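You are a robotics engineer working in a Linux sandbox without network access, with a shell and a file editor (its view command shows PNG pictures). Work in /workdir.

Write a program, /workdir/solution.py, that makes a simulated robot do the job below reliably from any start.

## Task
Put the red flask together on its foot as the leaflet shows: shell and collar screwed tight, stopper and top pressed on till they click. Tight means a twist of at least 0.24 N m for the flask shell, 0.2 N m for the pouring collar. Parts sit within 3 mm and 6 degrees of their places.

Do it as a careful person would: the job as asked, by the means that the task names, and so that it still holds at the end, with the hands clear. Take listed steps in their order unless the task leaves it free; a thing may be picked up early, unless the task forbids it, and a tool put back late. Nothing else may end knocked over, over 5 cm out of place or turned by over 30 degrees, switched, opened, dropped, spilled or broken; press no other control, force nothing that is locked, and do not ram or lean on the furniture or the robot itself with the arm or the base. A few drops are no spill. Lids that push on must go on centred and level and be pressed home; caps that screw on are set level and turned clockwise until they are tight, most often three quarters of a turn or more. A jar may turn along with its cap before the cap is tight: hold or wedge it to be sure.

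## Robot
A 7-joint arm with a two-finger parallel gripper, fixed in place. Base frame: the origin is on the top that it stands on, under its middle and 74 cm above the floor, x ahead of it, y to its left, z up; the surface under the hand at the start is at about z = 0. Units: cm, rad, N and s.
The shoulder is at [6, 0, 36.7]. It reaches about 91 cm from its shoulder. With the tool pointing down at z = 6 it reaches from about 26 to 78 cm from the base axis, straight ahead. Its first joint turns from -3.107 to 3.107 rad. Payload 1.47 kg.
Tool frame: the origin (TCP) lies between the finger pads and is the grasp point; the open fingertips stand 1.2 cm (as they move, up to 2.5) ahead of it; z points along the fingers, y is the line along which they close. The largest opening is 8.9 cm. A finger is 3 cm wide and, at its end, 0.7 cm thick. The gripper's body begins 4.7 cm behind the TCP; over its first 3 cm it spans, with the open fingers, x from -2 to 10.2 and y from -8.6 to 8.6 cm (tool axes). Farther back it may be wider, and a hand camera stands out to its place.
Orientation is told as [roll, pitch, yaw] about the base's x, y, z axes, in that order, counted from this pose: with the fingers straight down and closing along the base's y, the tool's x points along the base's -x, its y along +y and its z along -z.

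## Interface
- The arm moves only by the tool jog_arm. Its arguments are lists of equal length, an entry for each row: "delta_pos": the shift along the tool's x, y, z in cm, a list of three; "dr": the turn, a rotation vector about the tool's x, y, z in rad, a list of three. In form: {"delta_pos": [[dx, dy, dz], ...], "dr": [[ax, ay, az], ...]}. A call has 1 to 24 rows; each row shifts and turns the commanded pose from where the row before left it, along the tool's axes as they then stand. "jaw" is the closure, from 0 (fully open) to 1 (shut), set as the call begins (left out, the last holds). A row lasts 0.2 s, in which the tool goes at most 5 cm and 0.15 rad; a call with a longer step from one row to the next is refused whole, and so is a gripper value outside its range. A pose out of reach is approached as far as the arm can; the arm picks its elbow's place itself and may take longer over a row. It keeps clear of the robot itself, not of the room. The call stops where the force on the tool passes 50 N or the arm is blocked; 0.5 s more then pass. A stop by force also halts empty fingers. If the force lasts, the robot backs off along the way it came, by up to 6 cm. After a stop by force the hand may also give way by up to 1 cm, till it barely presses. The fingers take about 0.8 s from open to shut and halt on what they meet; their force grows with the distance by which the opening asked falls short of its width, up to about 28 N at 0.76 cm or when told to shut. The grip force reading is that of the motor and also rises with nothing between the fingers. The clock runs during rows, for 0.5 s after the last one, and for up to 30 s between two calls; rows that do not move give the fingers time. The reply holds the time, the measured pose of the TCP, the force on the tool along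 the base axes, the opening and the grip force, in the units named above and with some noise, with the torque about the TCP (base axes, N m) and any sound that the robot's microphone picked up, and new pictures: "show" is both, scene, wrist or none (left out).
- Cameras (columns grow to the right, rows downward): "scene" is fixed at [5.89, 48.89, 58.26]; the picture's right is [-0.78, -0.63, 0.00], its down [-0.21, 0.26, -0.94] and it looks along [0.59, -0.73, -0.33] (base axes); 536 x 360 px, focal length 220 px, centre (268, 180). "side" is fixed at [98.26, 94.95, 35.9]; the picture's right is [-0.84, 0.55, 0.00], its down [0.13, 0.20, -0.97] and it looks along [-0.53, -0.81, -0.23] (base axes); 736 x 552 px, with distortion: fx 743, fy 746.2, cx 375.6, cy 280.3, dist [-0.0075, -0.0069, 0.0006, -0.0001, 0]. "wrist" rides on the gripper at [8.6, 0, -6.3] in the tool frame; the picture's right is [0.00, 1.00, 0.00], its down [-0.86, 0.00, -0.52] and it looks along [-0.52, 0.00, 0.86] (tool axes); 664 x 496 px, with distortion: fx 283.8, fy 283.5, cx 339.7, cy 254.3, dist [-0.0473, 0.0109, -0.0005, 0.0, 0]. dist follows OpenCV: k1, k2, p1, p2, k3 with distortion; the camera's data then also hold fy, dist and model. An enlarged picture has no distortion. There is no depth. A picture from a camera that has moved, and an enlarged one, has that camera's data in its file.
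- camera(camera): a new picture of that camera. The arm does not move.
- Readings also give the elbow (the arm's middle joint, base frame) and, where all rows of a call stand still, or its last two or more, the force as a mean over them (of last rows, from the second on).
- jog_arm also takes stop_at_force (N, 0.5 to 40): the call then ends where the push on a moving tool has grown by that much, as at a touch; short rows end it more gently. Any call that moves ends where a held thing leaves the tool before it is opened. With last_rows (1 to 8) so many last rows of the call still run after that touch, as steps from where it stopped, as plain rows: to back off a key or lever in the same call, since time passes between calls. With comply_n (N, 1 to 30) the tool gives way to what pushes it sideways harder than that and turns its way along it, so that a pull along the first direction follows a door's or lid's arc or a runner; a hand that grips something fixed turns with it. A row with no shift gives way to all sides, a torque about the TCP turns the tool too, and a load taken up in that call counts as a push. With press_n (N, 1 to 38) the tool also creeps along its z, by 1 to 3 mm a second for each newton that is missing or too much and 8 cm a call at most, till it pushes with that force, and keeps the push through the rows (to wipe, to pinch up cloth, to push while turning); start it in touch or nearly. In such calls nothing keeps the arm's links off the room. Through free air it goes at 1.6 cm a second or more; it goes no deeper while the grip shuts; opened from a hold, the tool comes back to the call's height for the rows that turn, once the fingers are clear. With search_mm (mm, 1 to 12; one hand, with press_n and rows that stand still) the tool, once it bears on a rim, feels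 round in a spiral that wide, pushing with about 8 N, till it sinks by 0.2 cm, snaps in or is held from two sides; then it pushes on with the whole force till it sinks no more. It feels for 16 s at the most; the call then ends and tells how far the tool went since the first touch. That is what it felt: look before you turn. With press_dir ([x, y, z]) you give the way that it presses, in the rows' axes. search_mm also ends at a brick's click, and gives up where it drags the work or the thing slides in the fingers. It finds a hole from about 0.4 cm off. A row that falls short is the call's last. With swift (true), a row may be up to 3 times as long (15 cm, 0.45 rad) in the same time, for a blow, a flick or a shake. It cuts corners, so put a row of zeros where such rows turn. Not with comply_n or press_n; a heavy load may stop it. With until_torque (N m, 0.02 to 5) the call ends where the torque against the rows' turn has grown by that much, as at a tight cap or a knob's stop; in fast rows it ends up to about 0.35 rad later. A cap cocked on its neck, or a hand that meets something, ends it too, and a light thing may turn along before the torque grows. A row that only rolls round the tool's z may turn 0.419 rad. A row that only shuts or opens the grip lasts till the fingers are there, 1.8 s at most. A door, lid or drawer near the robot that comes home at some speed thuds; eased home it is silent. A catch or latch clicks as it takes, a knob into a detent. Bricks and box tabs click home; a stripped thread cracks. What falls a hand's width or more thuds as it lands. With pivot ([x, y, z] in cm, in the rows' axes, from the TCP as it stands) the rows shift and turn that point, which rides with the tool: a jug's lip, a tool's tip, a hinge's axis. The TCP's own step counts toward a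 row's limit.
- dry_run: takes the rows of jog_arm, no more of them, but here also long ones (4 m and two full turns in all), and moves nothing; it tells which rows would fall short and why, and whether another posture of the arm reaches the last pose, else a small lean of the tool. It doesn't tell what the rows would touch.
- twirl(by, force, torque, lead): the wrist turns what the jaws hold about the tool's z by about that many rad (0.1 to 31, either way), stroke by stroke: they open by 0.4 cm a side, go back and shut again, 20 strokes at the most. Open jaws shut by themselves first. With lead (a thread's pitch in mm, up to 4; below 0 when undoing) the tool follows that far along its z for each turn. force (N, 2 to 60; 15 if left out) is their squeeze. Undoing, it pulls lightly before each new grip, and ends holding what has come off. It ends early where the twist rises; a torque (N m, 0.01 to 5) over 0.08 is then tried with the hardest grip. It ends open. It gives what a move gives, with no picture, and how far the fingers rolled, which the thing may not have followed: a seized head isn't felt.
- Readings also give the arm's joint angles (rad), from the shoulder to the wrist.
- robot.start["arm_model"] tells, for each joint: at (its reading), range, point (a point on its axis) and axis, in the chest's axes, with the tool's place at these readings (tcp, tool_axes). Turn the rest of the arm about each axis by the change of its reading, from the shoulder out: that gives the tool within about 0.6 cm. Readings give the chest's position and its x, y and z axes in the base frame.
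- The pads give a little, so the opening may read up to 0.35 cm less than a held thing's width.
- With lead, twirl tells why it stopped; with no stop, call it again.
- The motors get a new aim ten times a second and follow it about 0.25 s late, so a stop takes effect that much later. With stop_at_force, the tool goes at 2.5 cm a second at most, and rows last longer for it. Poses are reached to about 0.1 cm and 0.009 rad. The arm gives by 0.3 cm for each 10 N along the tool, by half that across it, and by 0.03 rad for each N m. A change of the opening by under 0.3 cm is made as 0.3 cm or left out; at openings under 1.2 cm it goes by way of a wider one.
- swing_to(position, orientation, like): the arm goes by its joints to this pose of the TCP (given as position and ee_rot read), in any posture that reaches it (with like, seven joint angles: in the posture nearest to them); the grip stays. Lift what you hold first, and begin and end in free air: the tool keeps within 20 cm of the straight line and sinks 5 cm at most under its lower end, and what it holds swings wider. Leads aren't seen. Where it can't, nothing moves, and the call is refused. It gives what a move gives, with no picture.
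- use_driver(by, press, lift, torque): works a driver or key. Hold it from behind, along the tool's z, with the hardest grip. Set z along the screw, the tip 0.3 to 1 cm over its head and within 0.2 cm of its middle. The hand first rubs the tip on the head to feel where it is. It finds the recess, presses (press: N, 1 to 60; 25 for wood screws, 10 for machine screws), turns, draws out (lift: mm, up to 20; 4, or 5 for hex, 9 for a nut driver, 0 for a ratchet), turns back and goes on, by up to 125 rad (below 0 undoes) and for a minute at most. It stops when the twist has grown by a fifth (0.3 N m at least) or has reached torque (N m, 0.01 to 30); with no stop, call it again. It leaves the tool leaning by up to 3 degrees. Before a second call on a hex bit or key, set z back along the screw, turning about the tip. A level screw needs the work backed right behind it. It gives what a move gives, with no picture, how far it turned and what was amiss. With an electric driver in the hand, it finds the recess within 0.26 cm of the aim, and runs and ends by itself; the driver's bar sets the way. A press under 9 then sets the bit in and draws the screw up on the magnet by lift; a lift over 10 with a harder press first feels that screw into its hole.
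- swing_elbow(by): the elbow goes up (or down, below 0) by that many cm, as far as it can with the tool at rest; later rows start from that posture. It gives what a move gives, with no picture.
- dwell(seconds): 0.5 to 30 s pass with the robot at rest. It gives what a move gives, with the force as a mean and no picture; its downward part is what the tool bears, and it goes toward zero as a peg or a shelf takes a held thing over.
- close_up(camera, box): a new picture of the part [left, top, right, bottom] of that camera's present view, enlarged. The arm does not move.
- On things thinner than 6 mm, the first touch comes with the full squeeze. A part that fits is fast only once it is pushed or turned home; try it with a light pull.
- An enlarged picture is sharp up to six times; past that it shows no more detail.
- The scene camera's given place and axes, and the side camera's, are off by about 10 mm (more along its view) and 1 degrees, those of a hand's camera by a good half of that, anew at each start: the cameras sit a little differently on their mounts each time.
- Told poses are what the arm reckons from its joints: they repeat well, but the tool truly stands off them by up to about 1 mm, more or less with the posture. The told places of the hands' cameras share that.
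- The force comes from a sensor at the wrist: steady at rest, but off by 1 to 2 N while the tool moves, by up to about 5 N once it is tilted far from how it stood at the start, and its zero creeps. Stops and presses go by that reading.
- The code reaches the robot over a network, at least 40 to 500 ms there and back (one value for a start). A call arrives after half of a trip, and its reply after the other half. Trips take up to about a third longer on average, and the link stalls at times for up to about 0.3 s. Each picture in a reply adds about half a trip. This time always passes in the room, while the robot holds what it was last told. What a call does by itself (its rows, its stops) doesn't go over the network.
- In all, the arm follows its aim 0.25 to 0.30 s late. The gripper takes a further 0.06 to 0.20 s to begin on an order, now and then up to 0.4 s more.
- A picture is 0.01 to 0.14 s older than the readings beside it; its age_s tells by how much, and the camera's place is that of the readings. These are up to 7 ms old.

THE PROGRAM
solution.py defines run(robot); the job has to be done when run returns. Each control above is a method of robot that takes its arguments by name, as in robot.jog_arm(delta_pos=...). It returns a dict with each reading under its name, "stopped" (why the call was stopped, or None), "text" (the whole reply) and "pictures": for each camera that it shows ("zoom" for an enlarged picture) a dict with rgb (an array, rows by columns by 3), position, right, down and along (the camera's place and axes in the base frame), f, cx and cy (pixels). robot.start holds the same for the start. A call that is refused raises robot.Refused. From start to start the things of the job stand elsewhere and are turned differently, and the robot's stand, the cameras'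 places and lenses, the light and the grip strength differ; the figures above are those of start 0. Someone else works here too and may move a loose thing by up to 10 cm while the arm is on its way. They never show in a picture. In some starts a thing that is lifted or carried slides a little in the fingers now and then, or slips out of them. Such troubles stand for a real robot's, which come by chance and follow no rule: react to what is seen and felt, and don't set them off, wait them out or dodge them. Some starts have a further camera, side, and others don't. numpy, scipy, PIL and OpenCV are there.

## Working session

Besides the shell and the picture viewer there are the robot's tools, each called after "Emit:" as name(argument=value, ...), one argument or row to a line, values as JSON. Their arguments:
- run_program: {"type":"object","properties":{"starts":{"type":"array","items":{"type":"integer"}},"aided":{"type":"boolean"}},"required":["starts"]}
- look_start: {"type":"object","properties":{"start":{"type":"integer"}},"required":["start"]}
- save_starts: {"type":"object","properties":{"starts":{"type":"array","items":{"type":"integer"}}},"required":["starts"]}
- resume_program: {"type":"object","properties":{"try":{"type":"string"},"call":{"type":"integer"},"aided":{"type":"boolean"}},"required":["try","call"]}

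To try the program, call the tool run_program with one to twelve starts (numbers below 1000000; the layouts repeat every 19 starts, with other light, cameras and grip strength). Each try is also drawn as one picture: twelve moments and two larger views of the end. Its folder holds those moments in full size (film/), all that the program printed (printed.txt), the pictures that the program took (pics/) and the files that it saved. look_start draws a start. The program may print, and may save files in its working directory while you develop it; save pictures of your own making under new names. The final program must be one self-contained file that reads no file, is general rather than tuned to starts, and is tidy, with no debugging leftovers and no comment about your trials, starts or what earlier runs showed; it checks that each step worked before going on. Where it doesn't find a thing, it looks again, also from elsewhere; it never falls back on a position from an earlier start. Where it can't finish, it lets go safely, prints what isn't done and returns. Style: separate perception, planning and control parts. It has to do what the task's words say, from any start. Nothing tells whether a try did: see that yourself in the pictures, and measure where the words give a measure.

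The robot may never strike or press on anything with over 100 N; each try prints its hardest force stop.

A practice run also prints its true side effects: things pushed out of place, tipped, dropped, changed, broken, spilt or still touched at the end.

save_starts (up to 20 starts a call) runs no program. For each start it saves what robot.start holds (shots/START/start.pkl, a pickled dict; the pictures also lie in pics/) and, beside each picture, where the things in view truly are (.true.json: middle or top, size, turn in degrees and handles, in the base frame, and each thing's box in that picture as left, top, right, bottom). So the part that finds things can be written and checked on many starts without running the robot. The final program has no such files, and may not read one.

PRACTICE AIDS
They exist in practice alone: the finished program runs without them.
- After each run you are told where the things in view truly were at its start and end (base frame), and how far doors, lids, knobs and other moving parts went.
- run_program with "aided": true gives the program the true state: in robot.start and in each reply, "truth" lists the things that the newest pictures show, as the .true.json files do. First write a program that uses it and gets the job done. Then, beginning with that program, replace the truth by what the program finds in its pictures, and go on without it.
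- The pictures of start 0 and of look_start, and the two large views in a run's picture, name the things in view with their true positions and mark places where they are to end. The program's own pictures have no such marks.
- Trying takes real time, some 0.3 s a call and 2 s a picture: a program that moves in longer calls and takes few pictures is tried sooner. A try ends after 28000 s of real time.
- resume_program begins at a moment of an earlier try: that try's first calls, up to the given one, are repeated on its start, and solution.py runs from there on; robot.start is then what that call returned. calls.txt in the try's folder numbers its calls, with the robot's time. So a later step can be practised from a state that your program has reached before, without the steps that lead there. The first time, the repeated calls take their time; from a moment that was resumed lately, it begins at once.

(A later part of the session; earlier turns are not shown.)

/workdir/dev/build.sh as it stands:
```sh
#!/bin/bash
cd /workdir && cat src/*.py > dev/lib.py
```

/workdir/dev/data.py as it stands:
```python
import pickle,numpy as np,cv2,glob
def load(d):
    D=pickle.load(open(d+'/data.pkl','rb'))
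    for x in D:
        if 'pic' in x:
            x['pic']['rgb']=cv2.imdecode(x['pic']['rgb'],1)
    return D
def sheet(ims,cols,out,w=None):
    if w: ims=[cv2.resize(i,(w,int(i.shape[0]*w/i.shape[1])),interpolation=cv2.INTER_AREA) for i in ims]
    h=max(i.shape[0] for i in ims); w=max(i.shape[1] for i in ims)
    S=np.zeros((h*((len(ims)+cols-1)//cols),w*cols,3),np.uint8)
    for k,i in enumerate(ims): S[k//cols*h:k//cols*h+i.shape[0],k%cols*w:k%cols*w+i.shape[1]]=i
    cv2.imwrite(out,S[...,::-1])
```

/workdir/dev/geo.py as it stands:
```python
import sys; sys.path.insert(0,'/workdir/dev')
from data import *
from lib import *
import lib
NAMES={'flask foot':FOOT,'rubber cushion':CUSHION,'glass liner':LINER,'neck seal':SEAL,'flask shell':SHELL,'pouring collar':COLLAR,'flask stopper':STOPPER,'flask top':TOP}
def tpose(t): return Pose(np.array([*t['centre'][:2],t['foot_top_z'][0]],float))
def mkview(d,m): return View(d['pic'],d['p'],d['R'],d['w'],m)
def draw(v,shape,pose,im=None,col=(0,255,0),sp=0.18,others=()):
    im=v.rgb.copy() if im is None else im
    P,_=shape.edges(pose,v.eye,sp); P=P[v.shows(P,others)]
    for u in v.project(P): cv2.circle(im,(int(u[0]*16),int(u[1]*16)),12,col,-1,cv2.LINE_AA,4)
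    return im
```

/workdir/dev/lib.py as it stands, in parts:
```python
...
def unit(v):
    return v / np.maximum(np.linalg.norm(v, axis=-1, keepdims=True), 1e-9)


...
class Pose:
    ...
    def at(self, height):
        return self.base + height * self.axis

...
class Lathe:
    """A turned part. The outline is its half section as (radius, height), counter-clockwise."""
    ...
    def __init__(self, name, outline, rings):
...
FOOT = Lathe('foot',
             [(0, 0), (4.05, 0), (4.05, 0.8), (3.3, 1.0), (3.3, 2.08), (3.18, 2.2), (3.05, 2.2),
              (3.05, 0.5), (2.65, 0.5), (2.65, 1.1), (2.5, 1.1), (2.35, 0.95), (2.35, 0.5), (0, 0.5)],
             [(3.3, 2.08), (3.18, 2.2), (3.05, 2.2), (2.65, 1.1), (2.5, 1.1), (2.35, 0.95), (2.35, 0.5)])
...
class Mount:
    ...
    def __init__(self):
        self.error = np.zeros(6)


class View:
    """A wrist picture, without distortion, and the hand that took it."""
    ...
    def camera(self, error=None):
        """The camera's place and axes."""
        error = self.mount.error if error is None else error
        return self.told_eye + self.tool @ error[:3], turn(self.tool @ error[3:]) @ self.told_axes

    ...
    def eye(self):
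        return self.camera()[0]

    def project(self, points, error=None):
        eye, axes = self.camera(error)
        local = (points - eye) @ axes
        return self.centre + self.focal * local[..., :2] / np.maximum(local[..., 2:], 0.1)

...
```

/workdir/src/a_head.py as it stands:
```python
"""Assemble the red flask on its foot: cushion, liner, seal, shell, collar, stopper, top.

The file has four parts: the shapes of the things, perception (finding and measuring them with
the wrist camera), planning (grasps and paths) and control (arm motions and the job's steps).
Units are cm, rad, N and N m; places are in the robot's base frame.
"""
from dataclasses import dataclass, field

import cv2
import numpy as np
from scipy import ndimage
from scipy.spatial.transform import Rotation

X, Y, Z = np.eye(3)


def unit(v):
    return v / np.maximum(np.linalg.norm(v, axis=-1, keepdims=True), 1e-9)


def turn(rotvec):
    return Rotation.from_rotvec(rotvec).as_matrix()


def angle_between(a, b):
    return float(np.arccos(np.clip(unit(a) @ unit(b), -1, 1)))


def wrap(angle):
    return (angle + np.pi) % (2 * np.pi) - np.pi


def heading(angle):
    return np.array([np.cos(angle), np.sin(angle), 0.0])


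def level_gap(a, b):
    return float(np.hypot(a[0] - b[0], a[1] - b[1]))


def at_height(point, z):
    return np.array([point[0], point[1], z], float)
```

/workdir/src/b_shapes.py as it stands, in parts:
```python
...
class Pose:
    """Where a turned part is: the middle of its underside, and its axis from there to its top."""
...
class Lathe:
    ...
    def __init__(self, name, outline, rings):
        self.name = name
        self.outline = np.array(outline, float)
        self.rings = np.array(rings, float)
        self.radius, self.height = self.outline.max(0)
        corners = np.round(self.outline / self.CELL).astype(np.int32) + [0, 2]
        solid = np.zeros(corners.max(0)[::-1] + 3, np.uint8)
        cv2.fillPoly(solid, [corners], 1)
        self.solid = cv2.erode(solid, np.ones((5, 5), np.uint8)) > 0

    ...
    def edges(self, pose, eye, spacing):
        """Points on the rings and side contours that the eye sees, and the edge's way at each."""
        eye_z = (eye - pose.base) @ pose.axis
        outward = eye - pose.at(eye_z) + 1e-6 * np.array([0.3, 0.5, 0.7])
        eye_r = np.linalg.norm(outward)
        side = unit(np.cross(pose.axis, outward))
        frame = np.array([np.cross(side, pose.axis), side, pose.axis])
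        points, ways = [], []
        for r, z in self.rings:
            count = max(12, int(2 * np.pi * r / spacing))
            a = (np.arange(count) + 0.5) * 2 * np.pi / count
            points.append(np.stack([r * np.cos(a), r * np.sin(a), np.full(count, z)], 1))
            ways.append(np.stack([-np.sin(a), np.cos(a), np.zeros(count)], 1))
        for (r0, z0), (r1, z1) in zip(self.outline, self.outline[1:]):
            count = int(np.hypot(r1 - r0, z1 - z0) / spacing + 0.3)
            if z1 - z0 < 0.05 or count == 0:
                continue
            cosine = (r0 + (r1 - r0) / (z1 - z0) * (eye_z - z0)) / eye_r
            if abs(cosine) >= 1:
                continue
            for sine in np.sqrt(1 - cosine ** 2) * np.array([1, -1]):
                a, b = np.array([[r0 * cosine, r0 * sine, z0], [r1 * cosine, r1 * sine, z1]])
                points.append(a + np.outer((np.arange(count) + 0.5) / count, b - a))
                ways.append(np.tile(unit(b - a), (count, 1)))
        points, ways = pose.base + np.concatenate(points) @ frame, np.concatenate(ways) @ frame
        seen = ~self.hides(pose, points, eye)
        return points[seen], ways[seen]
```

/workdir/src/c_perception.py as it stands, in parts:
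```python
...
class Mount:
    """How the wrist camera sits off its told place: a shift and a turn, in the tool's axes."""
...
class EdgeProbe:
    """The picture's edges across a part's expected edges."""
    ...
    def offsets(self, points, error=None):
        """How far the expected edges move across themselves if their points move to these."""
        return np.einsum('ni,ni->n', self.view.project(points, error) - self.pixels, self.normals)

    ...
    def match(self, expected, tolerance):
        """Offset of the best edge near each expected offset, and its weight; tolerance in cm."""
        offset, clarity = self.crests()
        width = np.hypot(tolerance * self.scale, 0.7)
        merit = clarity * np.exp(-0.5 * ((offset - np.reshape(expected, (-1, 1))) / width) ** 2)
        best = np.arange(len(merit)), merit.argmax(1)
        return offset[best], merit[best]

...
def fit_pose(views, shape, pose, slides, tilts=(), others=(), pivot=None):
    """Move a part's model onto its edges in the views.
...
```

View /tmp/a.png

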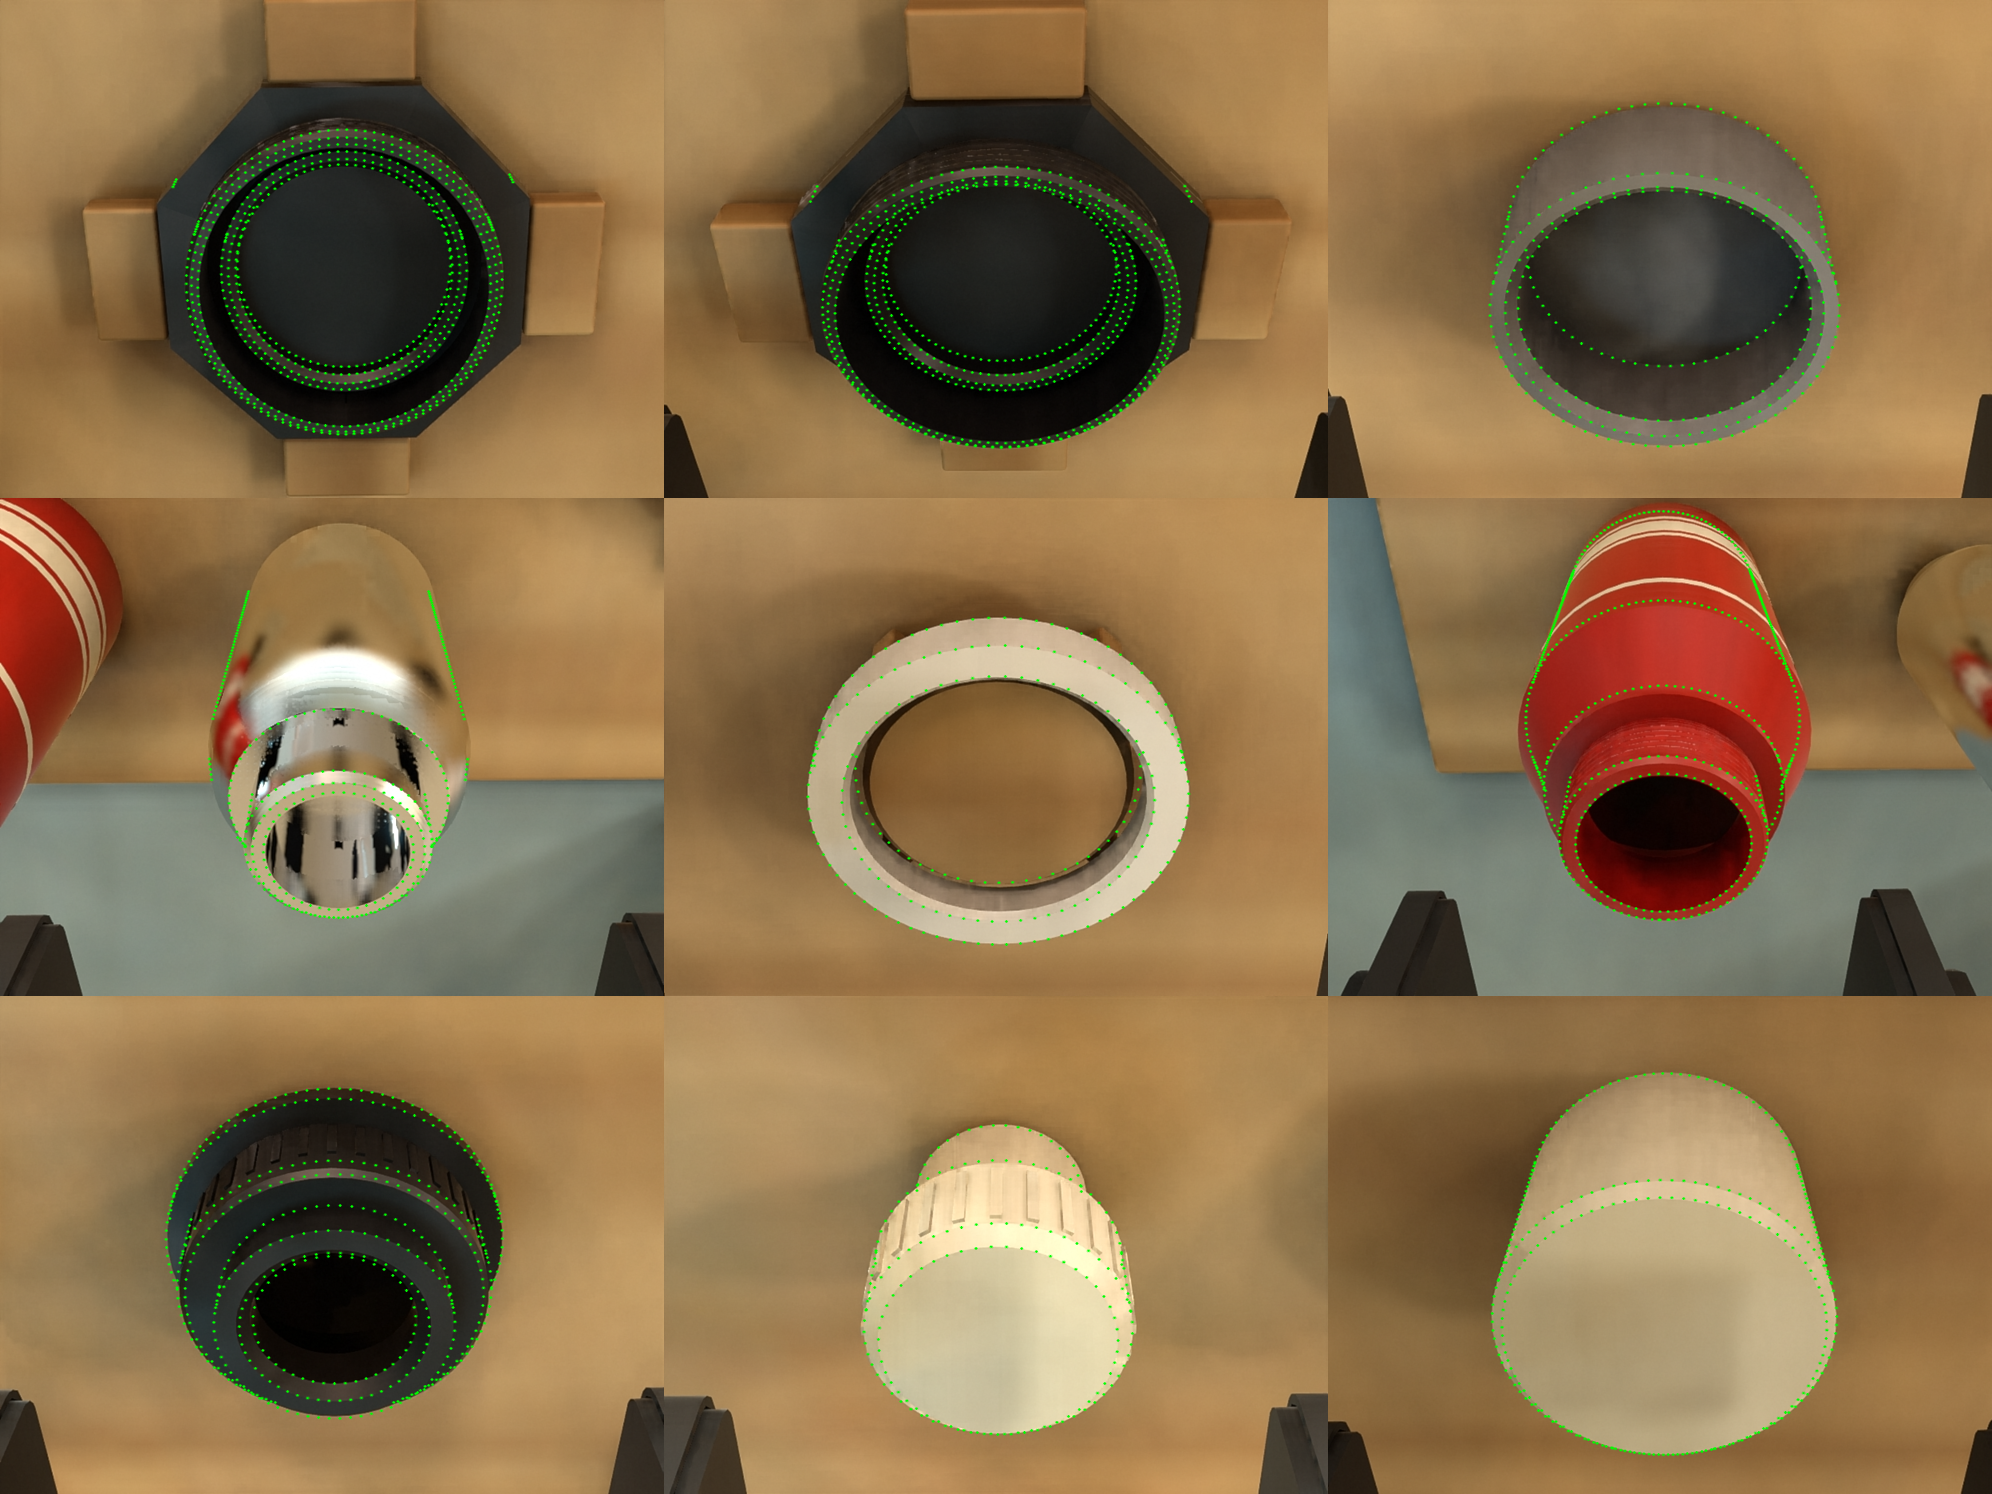

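```bash
cd /workdir && python3 - <<'E'
s=open('src/b_shapes.py').read()
old=s[s.index("        points, ways = [], []\n        for r, z in self.rings:"):s.index("        for (r0, z0), (r1, z1) in zip(self.outline")]
new='''        points, ways = [], []

        def ring(r, z, shown=lambda cosine: cosine > -2):
            count = max(12, int(2 * np.pi * r / spacing))
            a = (np.arange(count) + 0.5) * 2 * np.pi / count
            a = a[shown(np.cos(a))]
            points.append(np.stack([r * np.cos(a), r * np.sin(a), np.full(len(a), z)], 1))
            ways.append(np.stack([-np.sin(a), np.cos(a), np.zeros(len(a))], 1))

        for r, z in self.rings:
            ring(r, z)
        for (r, z), slopes in self.bends:
            ring(r, z, lambda cosine: np.logical_xor(
                *[dz * (eye_r * cosine - r) > dr * (eye_z - z) for dr, dz in slopes]))
'''
s=s.replace(old,new)
s=s.replace('''        self.radius, self.height = self.outline.max(0)
''','''        self.radius, self.height = self.outline.max(0)
        sides = np.diff(self.outline, axis=0)
        self.bends = [(corner, sides[k:k + 2]) for k, corner in enumerate(outline[1:-1])
                      if corner not in rings and sides[k:k + 2, 1].max() > 0]
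''')
open('src/b_shapes.py','w').write(s)
E
cat >> src/c_perception.py <<'E'

def calibrate(mount, sightings, base):
    """Work out how the camera sits from (view, fitted pose) sightings of the foot.

    base is roughly where the foot stands, and exactly how high. Returns the foot's pose and
    the largest misfit of a sighting.
    """
    matches = []
    for view, pose in sightings:
        probe = EdgeProbe(view, FOOT, pose, 0.1)
        offset, weight = probe.match(0, 0.03)
        matches.append((probe, probe.points - pose.base, offset, np.sqrt(weight / weight.sum())))

    def misfits(unknowns):
        foot = base + [*unknowns[6:], 0]
        return [weight * (probe.offsets(foot + shape, unknowns[:6]) - offset) / probe.scale
                for probe, shape, offset, weight in matches]

    doubt = np.array([0.6, 0.6, 0.6, 0.01, 0.01, 0.01, 5, 5])
    unknowns = least_squares(lambda u: np.concatenate([*misfits(u), 0.01 * u / doubt]),
                             np.zeros(8), x_scale=doubt).x
    mount.error = unknowns[:6]
    return Pose(base + [*unknowns[6:], 0]), max(np.linalg.norm(m) for m in misfits(unknowns))

E
sed -i 's/^from scipy import ndimage/from scipy import ndimage\nfrom scipy.optimize import least_squares/' src/a_head.py; dev/build.sh
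cat >> dev/geo.py <<'E'
RUNS=[3,7,10,24,25,34,36,37]
def calib(D,verbose=False):
    m=Mount(); S=[]
    p=tpose(D[1]['truth']['flask foot'])
    for d in D:
        if d['kind']=='zoom' and (d['tag'][:3] in('cal','low')):
            v=mkview(d,m); f=fit_pose([v],FOOT,p,[(X,1.3),(Y,1.3),(Z,1.0)]); S.append((v,f.pose))
            if verbose: print('  ',d['tag'],np.round(f.pose.base-p.base,2),round(f.support,2))
    foot,mis=calibrate(m,S,p.base)
    return m,foot,mis,p
E
cat > dev/t2.py <<'E'
from geo import *
for s in RUNS:
    D=load(f'/workdir/runs/017_start{s}')
    m,foot,mis,p=calib(D,s==3)
    print(s,'mount',np.round(m.error,3),'foot',np.round(foot.base-p.base,2),'mis',round(mis,3))
    out=''
    for d in D:
        if d['kind']!='zoom' or ' ' not in d['tag']: continue
        n=d['tag'].split(' ',1)[1]
        v=mkview(d,m); p=tpose(d['truth'][n])
        f=fit_pose([v],NAMES[n],p,[(X,.5),(Y,.5),(Z,0.3)])
        out+=' %s %s %.2f'%(NAMES[n].name[:3],np.round(d['R'].T@(f.pose.base-p.base)*100).astype(int),f.support)
    print(out)
E
cd dev && python3 t2.py
```

```text
   cal0 [0.15 0.04 0.14] 0.49
   cal1 [-0.18 -0.1   0.16] 0.5
   cal2 [-0.31  0.2   0.19] 0.47
   cal3 [0.   0.36 0.15] 0.48
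   low [ 0.15 -0.14  0.07] 0.53
3 mount [ 0.363  0.121  0.191  0.009 -0.005 -0.   ] foot [-0.09  0.13  0.  ] mis 0.027
 cus [-2  7 26] 0.69 cus [-3  7 24] 0.66 lin [ 4  5 19] 0.60 lin [ 2  4 20] 0.62 sea [ 1  9 17] 0.70 sea [ 2  8 18] 0.68 she [ 3  6 27] 0.45 she [ 4  8 24] 0.42 col [-3  4 11] 0.58 col [-6  2 17] 0.52 sto [ 2  1 19] 0.64 sto [ 1  0 18] 0.59 top [-1  3 17] 0.76 top [-1  1 18] 0.68
7 mount [-0.675 -0.721  0.946 -0.002  0.002  0.002] foot [-0.05 -0.08  0.  ] mis 0.063
 cus [-18  -4  23] 0.68 cus [-19  -6  22] 0.64 lin [-11  -8  20] 0.56 lin [-15 -10  20] 0.62 sea [-12  -5  19] 0.68 sea [-14  -4  18] 0.67 she [-10  -4  25] 0.42 she [-8 -7 21] 0.41 col [-18  -8  13] 0.57 col [-21 -10  15] 0.53 sto [-10 -13  13] 0.67 sto [-15 -14  16] 0.65 top [-16 -11  16] 0.75 top [-17  -9  18] 0.67
10 mount [ 0.756  0.514 -0.116  0.002 -0.001 -0.002] foot [0.01 0.11 0.  ] mis 0.055
 cus [-11  -2  17] 0.69 cus [-12  -2  16] 0.66 lin [-7  3  7] 0.56 lin [-11   2   8] 0.54 sea [-4 -2  9] 0.68 sea [-8 -1  8] 0.65 she [ 2  0 11] 0.44 she [ 0 -3  9] 0.42 col [-3  2  3] 0.53 col [-6  1  9] 0.51 sto [-3  7  7] 0.67 sto [-7  6  6] 0.58 top [2 2 5] 0.72 top [-2  2  8] 0.66
24 mount [-0.376  0.323  0.496  0.013  0.001 -0.   ] foot [0.01 0.08 0.  ] mis 0.029
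 cus [-9  8 23] 0.68 cus [-11   5  24] 0.66 lin [-7 10 15] 0.55 lin [-12   8  17] 0.62 sea [-4  6 19] 0.70 sea [-6  9 17] 0.65 she [-4  8 20] 0.42 she [-4 11 21] 0.42 col [-8  0 11] 0.56 col [-12   0  18] 0.51 sto [-10   5  18] 0.65 sto [-13   8  18] 0.58 top [-2  2 16] 0.73 top [-9  6 16] 0.65
25 mount [-0.194 -0.095  0.19  -0.005  0.007  0.   ] foot [-0.09 -0.01  0.  ] mis 0.029
 cus [-10   0  25] 0.68 cus [-12  -1  24] 0.66 lin [-6 -2 19] 0.57 lin [-6 -4 15] 0.61 sea [-6  1 19] 0.70 sea [-6  2 20] 0.67 she [-1  0 24] 0.43 she [-5  0 21] 0.43 col [-4  2 10] 0.57 col [-7  2 13] 0.52 sto [-7 -5 16] 0.66 sto [-7 -6 16] 0.60 top [-11  -4  19] 0.78 top [-11  -1  18] 0.69
34 mount [-0.408  0.055  0.743  0.007 -0.008 -0.001] foot [-0.05  0.07  0.  ] mis 0.033
 cus [-12  -8  26] 0.66 cus [-14  -8  25] 0.63 lin [-2  2 14] 0.57 lin [-4  3 16] 0.66 sea [-8 -6 21] 0.71 sea [-12  -8  24] 0.67 she [-7 -6 17] 0.44 she [-9 -3 15] 0.43 col [-2 -6  4] 0.55 col [-2 -7 16] 0.54 sto [-5 -2 11] 0.64 sto [-5 -3 12] 0.61 top [-1 -5 22] 0.75 top [-3 -6 22] 0.68
36 mount [-0.345  0.227  0.295  0.002 -0.006  0.   ] foot [-0.05  0.01  0.  ] mis 0.032
 cus [-7 -5 21] 0.67 cus [-7 -5 20] 0.66 lin [-3 -5 19] 0.56 lin [-10  -5  17] 0.58 sea [-2 -3 16] 0.69 sea [-2 -3 16] 0.66 she [-9  4 24] 0.41 she [-5 -2 23] 0.42 col [ -5 -10  10] 0.57 col [ -8 -11  17] 0.52 sto [ 2 -3 15] 0.66 sto [ 0 -2 19] 0.61 top [-2 -9 17] 0.75 top [ -3 -12  20] 0.65
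37 mount [ 0.157 -0.46   0.225 -0.001  0.01   0.001] foot [-0.04 -0.    0.  ] mis 0.029
 cus [-9 -4 23] 0.70 cus [-11  -3  21] 0.68 lin [-10  -1  15] 0.59 lin [-15  -2  16] 0.57 sea [-4 -2 15] 0.70 sea [-4 -1 15] 0.69 she [-7  2 20] 0.44 she [-9  4 19] 0.42 col [-10  -8  11] 0.57 col [-15  -9  15] 0.52 sto [-15  -4  13] 0.65 sto [-16  -5  17] 0.58 top [-6 -8 13] 0.77 top [-7 -6 15] 0.66
```

```bash
cd /workdir/dev && cat > t3.py <<'E'
# joint fit of ring sizes, mounts and places
from geo import *
import scipy.sparse as sp, scipy.sparse.linalg as sla
shapes=list(NAMES.values())
runs=[]
for s in RUNS:
    D=load(f'/workdir/runs/017_start{s}'); m,foot,mis,p=calib(D); m.error[2]-=0.15
    obs=[]; P={}
    for d in D:
        if d['kind']!='zoom': continue
        n=d['tag'].split(' ',1)[1] if ' ' in d['tag'] else 'flask foot'
        obs.append((mkview(d,m),NAMES[n],tpose(d['truth'][n]),d['tag']))
    runs.append((s,m,obs))
def rebuild(sh,rings):
    mp={tuple(a):tuple(b) for a,b in zip(sh.rings,rings)}
    out=[mp.get(tuple(o),tuple(o)) for o in sh.outline]
    sh.__init__(sh.name,out,[tuple(r) for r in rings])
for it in range(5):
    idx={}; rows=[];cols=[];vals=[];rhs=[];nrow=0; sup={}
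    def I(k): return idx.setdefault(k,len(idx))
    for s,m,obs in runs:
        for v,sh,p0,tag in obs:
            f=fit_pose([v],sh,p0,[(X,.5),(Y,.5),(Z,0.4)])
            pr=EdgeProbe(v,sh,f.pose,0.2,spacing=0.12); off,w=pr.match(0,0.06 if it<2 else 0.03)
            loc=pr.points-f.pose.base; r=np.hypot(loc[:,0],loc[:,1]); rad=unit(loc*[1,1,0])
            dist=np.hypot(r[:,None]-sh.rings[:,0],loc[:,2:]-sh.rings[:,1]); k=dist.argmin(1); ok=dist.min(1)<1e-6
            for j in range(len(sh.rings)): sup.setdefault((sh.name,j),[]).extend(w[ok&(k==j)])
            P=loc+p0.base; b=pr.offsets(P); w=np.sqrt(w)*ok/pr.scale
            def add(key,g,sel=None):
                c=I(key); ii=np.arange(len(P)) if sel is None else np.where(sel)[0]
                rows.extend(nrow+ii); cols.extend([c]*len(ii)); vals.extend((g*w)[ii])
            dz=(pr.offsets(P+.01*Z)-b)*100; dr=(pr.offsets(P+.01*rad)-b)*100
            for a,e in enumerate((X,Y)):
                g=(pr.offsets(P+.01*e)-b)*100; add(('p',s,sh.name,a),g); add(('v',s,tag,a),g)
            add(('v',s,tag,2),dz); add(('z',s,sh.name),dz)
            for a in range(6): add(('m',s,a),(pr.offsets(P,m.error+1e-4*np.eye(6)[a])-b)*1e4)
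            for j in range(len(sh.rings)): add(('r',sh.name,j),dr,k==j); add(('h',sh.name,j),dz,k==j)
            rhs.extend((off-b)*w); nrow+=len(P)
    A=sp.csr_matrix((vals,(rows,cols)),shape=(nrow,len(idx))); N=(A.T@A).toarray(); g=A.T@np.array(rhs)
    byname={sh.name:sh for sh in shapes}
    for k,i in idx.items():
        sg={'p':0.1,'v':0.015,'z':0.03,'m':1,'r':0.1,'h':0.1}[k[0]]
        if k[0]=='m' and k[2]>2: sg=0.01
        if k[0]=='h' and (byname[k[1]].rings[k[2],1]==0 and k[1] in('top','collar','cushion')): sg=1e-5
        N[i,i]+=(0.01/sg)**2
    x=np.linalg.solve(N,g)
    for s,m,obs in runs: m.error=m.error+[x[idx['m',s,a]] for a in range(6)]
    for sh in shapes: rebuild(sh,sh.rings+[[x[idx['r',sh.name,j]],x[idx['h',sh.name,j]]] for j in range(len(sh.rings))])
    print('rms',np.sqrt(np.mean((A@x-rhs)**2)),'view noise',np.std([x[i] for k,i in idx.items() if k[0]=='v']))
for sh in shapes: print(sh.name,' '.join('(%.2f,%.2f):%.2f'%(*r,np.mean(sup[sh.name,j] or [0])) for j,r in enumerate(sh.rings)))
for s,m,obs in runs: print(s,np.round(m.error,3),[ (int(100*x[idx['p',s,sh.name,0]]),int(100*x[idx['p',s,sh.name,1]])) for sh in shapes])
pickle.dump({s:m.error for s,m,o in runs},open('mounts.pkl','wb'))
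E
time python3 t3.py
```

```text
rms 0.012674480285875814 view noise 0.025325223686420338
rms 0.01156190904911519 view noise 0.024132353455267472
rms 0.007509345098494406 view noise 0.02322592531081257
rms 0.007177189715850936 view noise 0.02168389186069768
rms 0.007065391825121227 view noise 0.016791061958288063
foot (3.37,2.03):0.66 (3.25,2.16):0.71 (3.04,2.16):0.89 (2.70,1.06):0.84 (2.50,1.07):0.70 (2.35,0.90):0.74 (2.35,0.47):0.63
cushion (2.29,0.03):0.74 (2.29,1.73):0.70 (2.10,1.73):0.67 (1.95,1.57):0.83 (1.95,0.42):0.53
liner (2.50,1.65):0.65 (2.15,12.15):0.69 (1.70,13.50):0.71 (1.55,13.65):0.73 (1.29,13.66):0.70
seal (1.74,0.04):0.66 (2.26,-0.07):0.89 (2.26,0.53):0.78 (1.84,0.54):0.66
shell (3.59,0.64):0.44 (3.62,10.06):0.26 (2.74,12.95):0.49 (2.14,14.65):0.74 (1.77,14.77):0.79
collar (3.00,-0.08):0.82 (3.00,0.32):0.81 (2.61,1.72):0.50 (2.46,1.95):0.75 (1.91,1.94):0.54 (1.91,2.53):0.70 (1.55,2.54):0.72 (1.34,2.33):0.81
stopper (1.29,0.14):0.84 (1.70,1.94):0.71 (1.71,3.35):0.66 (1.51,3.56):0.72
top (2.97,-0.07):0.86 (2.96,4.52):0.69 (2.76,4.73):0.64
3 [ 0.485  0.12   0.06   0.01  -0.007 -0.004] [(-7, 11), (0, 14), (-5, 14), (0, 14), (-3, 14), (2, 4), (-5, 9), (-1, 7)]
7 [-0.551 -0.799  0.803  0.001  0.002 -0.014] [(-6, -3), (0, -3), (-5, -2), (0, -2), (-3, -1), (3, -10), (-6, -7), (0, -8)]
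10 [ 0.915 -0.256 -0.105  0.001 -0.006 -0.08 ] [(0, 9), (-4, 0), (0, 2), (-4, 0), (-15, 11), (-1, 0), (0, 5), (-5, 4)]
24 [-0.197 -0.026  0.391  0.011 -0.003 -0.038] [(1, 7), (-1, 8), (2, 8), (0, 9), (5, 8), (0, 0), (2, 4), (-1, 5)]
25 [-0.078 -0.354  0.066 -0.004  0.005 -0.031] [(-7, 0), (-1, 2), (-5, 1), (0, 3), (-3, 4), (0, 3), (-5, -2), (0, -3)]
34 [-0.301  0.149  0.633  0.005 -0.009  0.014] [(-3, 5), (-5, -7), (-3, 4), (-4, -7), (-3, -4), (-7, -2), (-4, 0), (-7, -1)]
36 [-0.256  0.438  0.17   0.004 -0.007  0.02 ] [(-3, 0), (-4, 1), (-4, 0), (-3, 3), (1, 2), (-4, -6), (-5, 5), (-7, -2)]
37 [ 0.332 -0.445  0.152 -0.001  0.006  0.001] [(-2, 0), (-6, 3), (0, 0), (-5, 5), (-7, 12), (-2, -6), (0, -4), (-6, -1)]
real	1m18.213s
user	2m20.180s
sys	0m2.612s
```

```bash
cd /workdir && cat > src/b_shapes2.py <<'E'

FOOT = Lathe('foot',
             [(0, 0), (4.05, 0), (4.05, 0.8), (3.37, 1.0), (3.37, 2.08), (3.25, 2.2), (3.04, 2.2),
              (3.04, 0.5), (2.7, 0.5), (2.7, 1.1), (2.5, 1.1), (2.35, 0.95), (2.35, 0.5), (0, 0.5)],
             [(3.37, 2.08), (3.25, 2.2), (3.04, 2.2), (2.7, 1.1), (2.5, 1.1), (2.35, 0.95), (2.35, 0.5)])
CUSHION = Lathe('cushion',
                [(0, 0), (2.2, 0), (2.3, 0.1), (2.3, 1.8), (2.1, 1.8), (1.95, 1.65), (1.95, 0.5), (0, 0.5)],
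                [(2.3, 0.1), (2.3, 1.8), (2.1, 1.8), (1.95, 1.65), (1.95, 0.5)])
LINER = Lathe('liner',
              [(0, 0), (1.85, 0), (1.85, 1.6), (2.4, 1.75), (2.8, 2.6), (2.8, 10.4), (2.6, 11.4), (2.15, 12.2),
               (1.7, 12.2), (1.7, 13.55), (1.55, 13.7), (1.3, 13.7), (1.3, 9), (0, 9)],
              [(1.85, 0), (2.15, 12.2), (1.7, 13.55), (1.55, 13.7), (1.3, 13.7)])
SEAL = Lathe('seal',
             [(1.75, 0.1), (1.85, 0), (2.25, 0), (2.25, 0.6), (1.85, 0.6), (1.75, 0.5)],
             [(1.75, 0.1), (2.25, 0), (2.25, 0.6), (1.85, 0.6)])
SHELL = Lathe('shell',
              [(3.4, 0), (3.65, 0), (3.65, 10), (2.75, 12.9), (2.15, 12.9), (2.15, 14.68), (2.03, 14.8), (1.77, 14.8),
               (1.77, 12.5), (3.4, 9.8)],
              [(3.65, 0), (3.65, 10), (2.75, 12.9), (2.15, 14.68), (2.03,14.8),(1.77, 14.8)])
COLLAR = Lathe('collar',
               [(2.2, 0), (3.0, 0), (3.0, 0.4), (2.6, 0.4), (2.6, 1.82), (2.45, 2.0), (1.9, 2.0), (1.9, 2.6), (1.55, 2.6),
                (1.35, 2.4), (1.35, 1.6), (2.2, 1.6)],
               [(3.0, 0), (3.0, 0.4), (2.6, 1.82), (2.45, 2.0), (1.9, 2.0), (1.9, 2.6), (1.55, 2.6), (1.35, 2.4)])
STOPPER = Lathe('stopper',
                [(0, 0), (1.1, 0), (1.28, 0.2), (1.28, 2.0), (1.7, 2.0), (1.7, 3.4), (1.5, 3.6), (0, 3.6)],
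                [(1.28, 0.2), (1.7, 2.0), (1.7, 3.4), (1.5, 3.6)])
TOP = Lathe('top',
            [(2.7, 0), (2.95, 0), (2.95, 4.6), (2.75, 4.8), (0, 4.8), (0, 4.5), (2.7, 4.5)],
            [(2.95, 0), (2.95, 4.6), (2.75, 4.8)])
E
dev/build.sh; cd dev; cat > t4.py <<'E'
from geo import *
import json
ims=[]
def pic(f):
    c=json.load(open(f[:-4]+'.json')); c['rgb']=cv2.imread(f)[...,::-1].copy(); return c
for f,items in (('004',((SHELL,[43.7,-9.1]),(LINER,[51.5,-1.3]))),('002',((SHELL,[43.7,-9.1]),(LINER,[51.5,-1.3])))):
    c=pic(f'/workdir/runs/003_start3/pics/{f}_zoom.png')
    if 'position' not in c: c={**json.load(open('/workdir/runs/003_start3/pics/000_scene.json')),**c}; 
    c.pop('dist',None) 
    v=View(c,np.array([0,0,300.]),np.eye(3),8,Mount())
    for sh,xy in items:
        p=Pose(np.array([*xy,2.4])); e,ax=v.camera()
        ft=fit_pose([v],sh,p,[(ax[:,0],2.5),(ax[:,1],2.5)]); ft=fit_pose([v],sh,ft.pose,[(ax[:,0],.2),(ax[:,1],.2),(unit(ft.pose.base-e),2)],[(ax[:,2],0.02)]); print(ft)
        im=draw(v,sh,ft.pose,sp=0.4); u=v.project(ft.pose.at(7.2)).astype(int)
        ims.append(cv2.resize(im[max(0,u[1]-170):u[1]+170,max(0,u[0]-95):u[0]+95],None,fx=2.7,fy=2.7,interpolation=cv2.INTER_CUBIC))
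sheet(ims,4,'/tmp/a.png')
ims=[]
for s in (3,34):
  D=load(f'/workdir/runs/017_start{s}'); m,foot,mis,p=calib(D)
  for d in D:
    if d['kind']=='zoom' and (d['tag'] in('hover flask shell','at flask shell','at glass liner')):
        n=d['tag'].split(' ',1)[1]; v=mkview(d,m); p=tpose(d['truth'][n]); f=fit_pose([v],NAMES[n],p,[(X,.5),(Y,.5)]); print(f.pose.base-p.base,f.support)
        ims.append(draw(v,NAMES[n],f.pose,sp=0.35))
sheet(ims,3,'/tmp/b.png')
E
python3 t4.py
```

```text
Fit(pose=Pose(base=array([46.54719697, -8.77570368,  1.80433786]), axis=array([-0.01261605,  0.00351442,  0.99991424])), support=0.3033836442360567)
Fit(pose=Pose(base=array([54.10431639, -1.14601863,  2.69288649]), axis=array([-0.01227385,  0.00341812,  0.99991883])), support=0.44173187440065287)
Fit(pose=Pose(base=array([ 45.92558875, -10.41044847,   1.14238225]), axis=array([-0.01172444,  0.00326361,  0.99992594])), support=0.288863709729969)
Fit(pose=Pose(base=array([53.53947801, -3.06764017,  1.29511851]), axis=array([-0.00820075,  0.00227604,  0.99996378])), support=0.2616966227108037)
[-0.14256367  0.22001284  0.        ] 0.5072397963933839
[-0.07523648  0.17729619  0.        ] 0.5573446922392021
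[-0.0923784   0.19792531  0.        ] 0.5296406477911535
[-0.04457505  0.10887115  0.        ] 0.6420454230089386
[-0.01219763 -0.03786018  0.        ] 0.4742504718553775
[ 0.0196908  -0.03800867  0.        ] 0.4223986875617395
```

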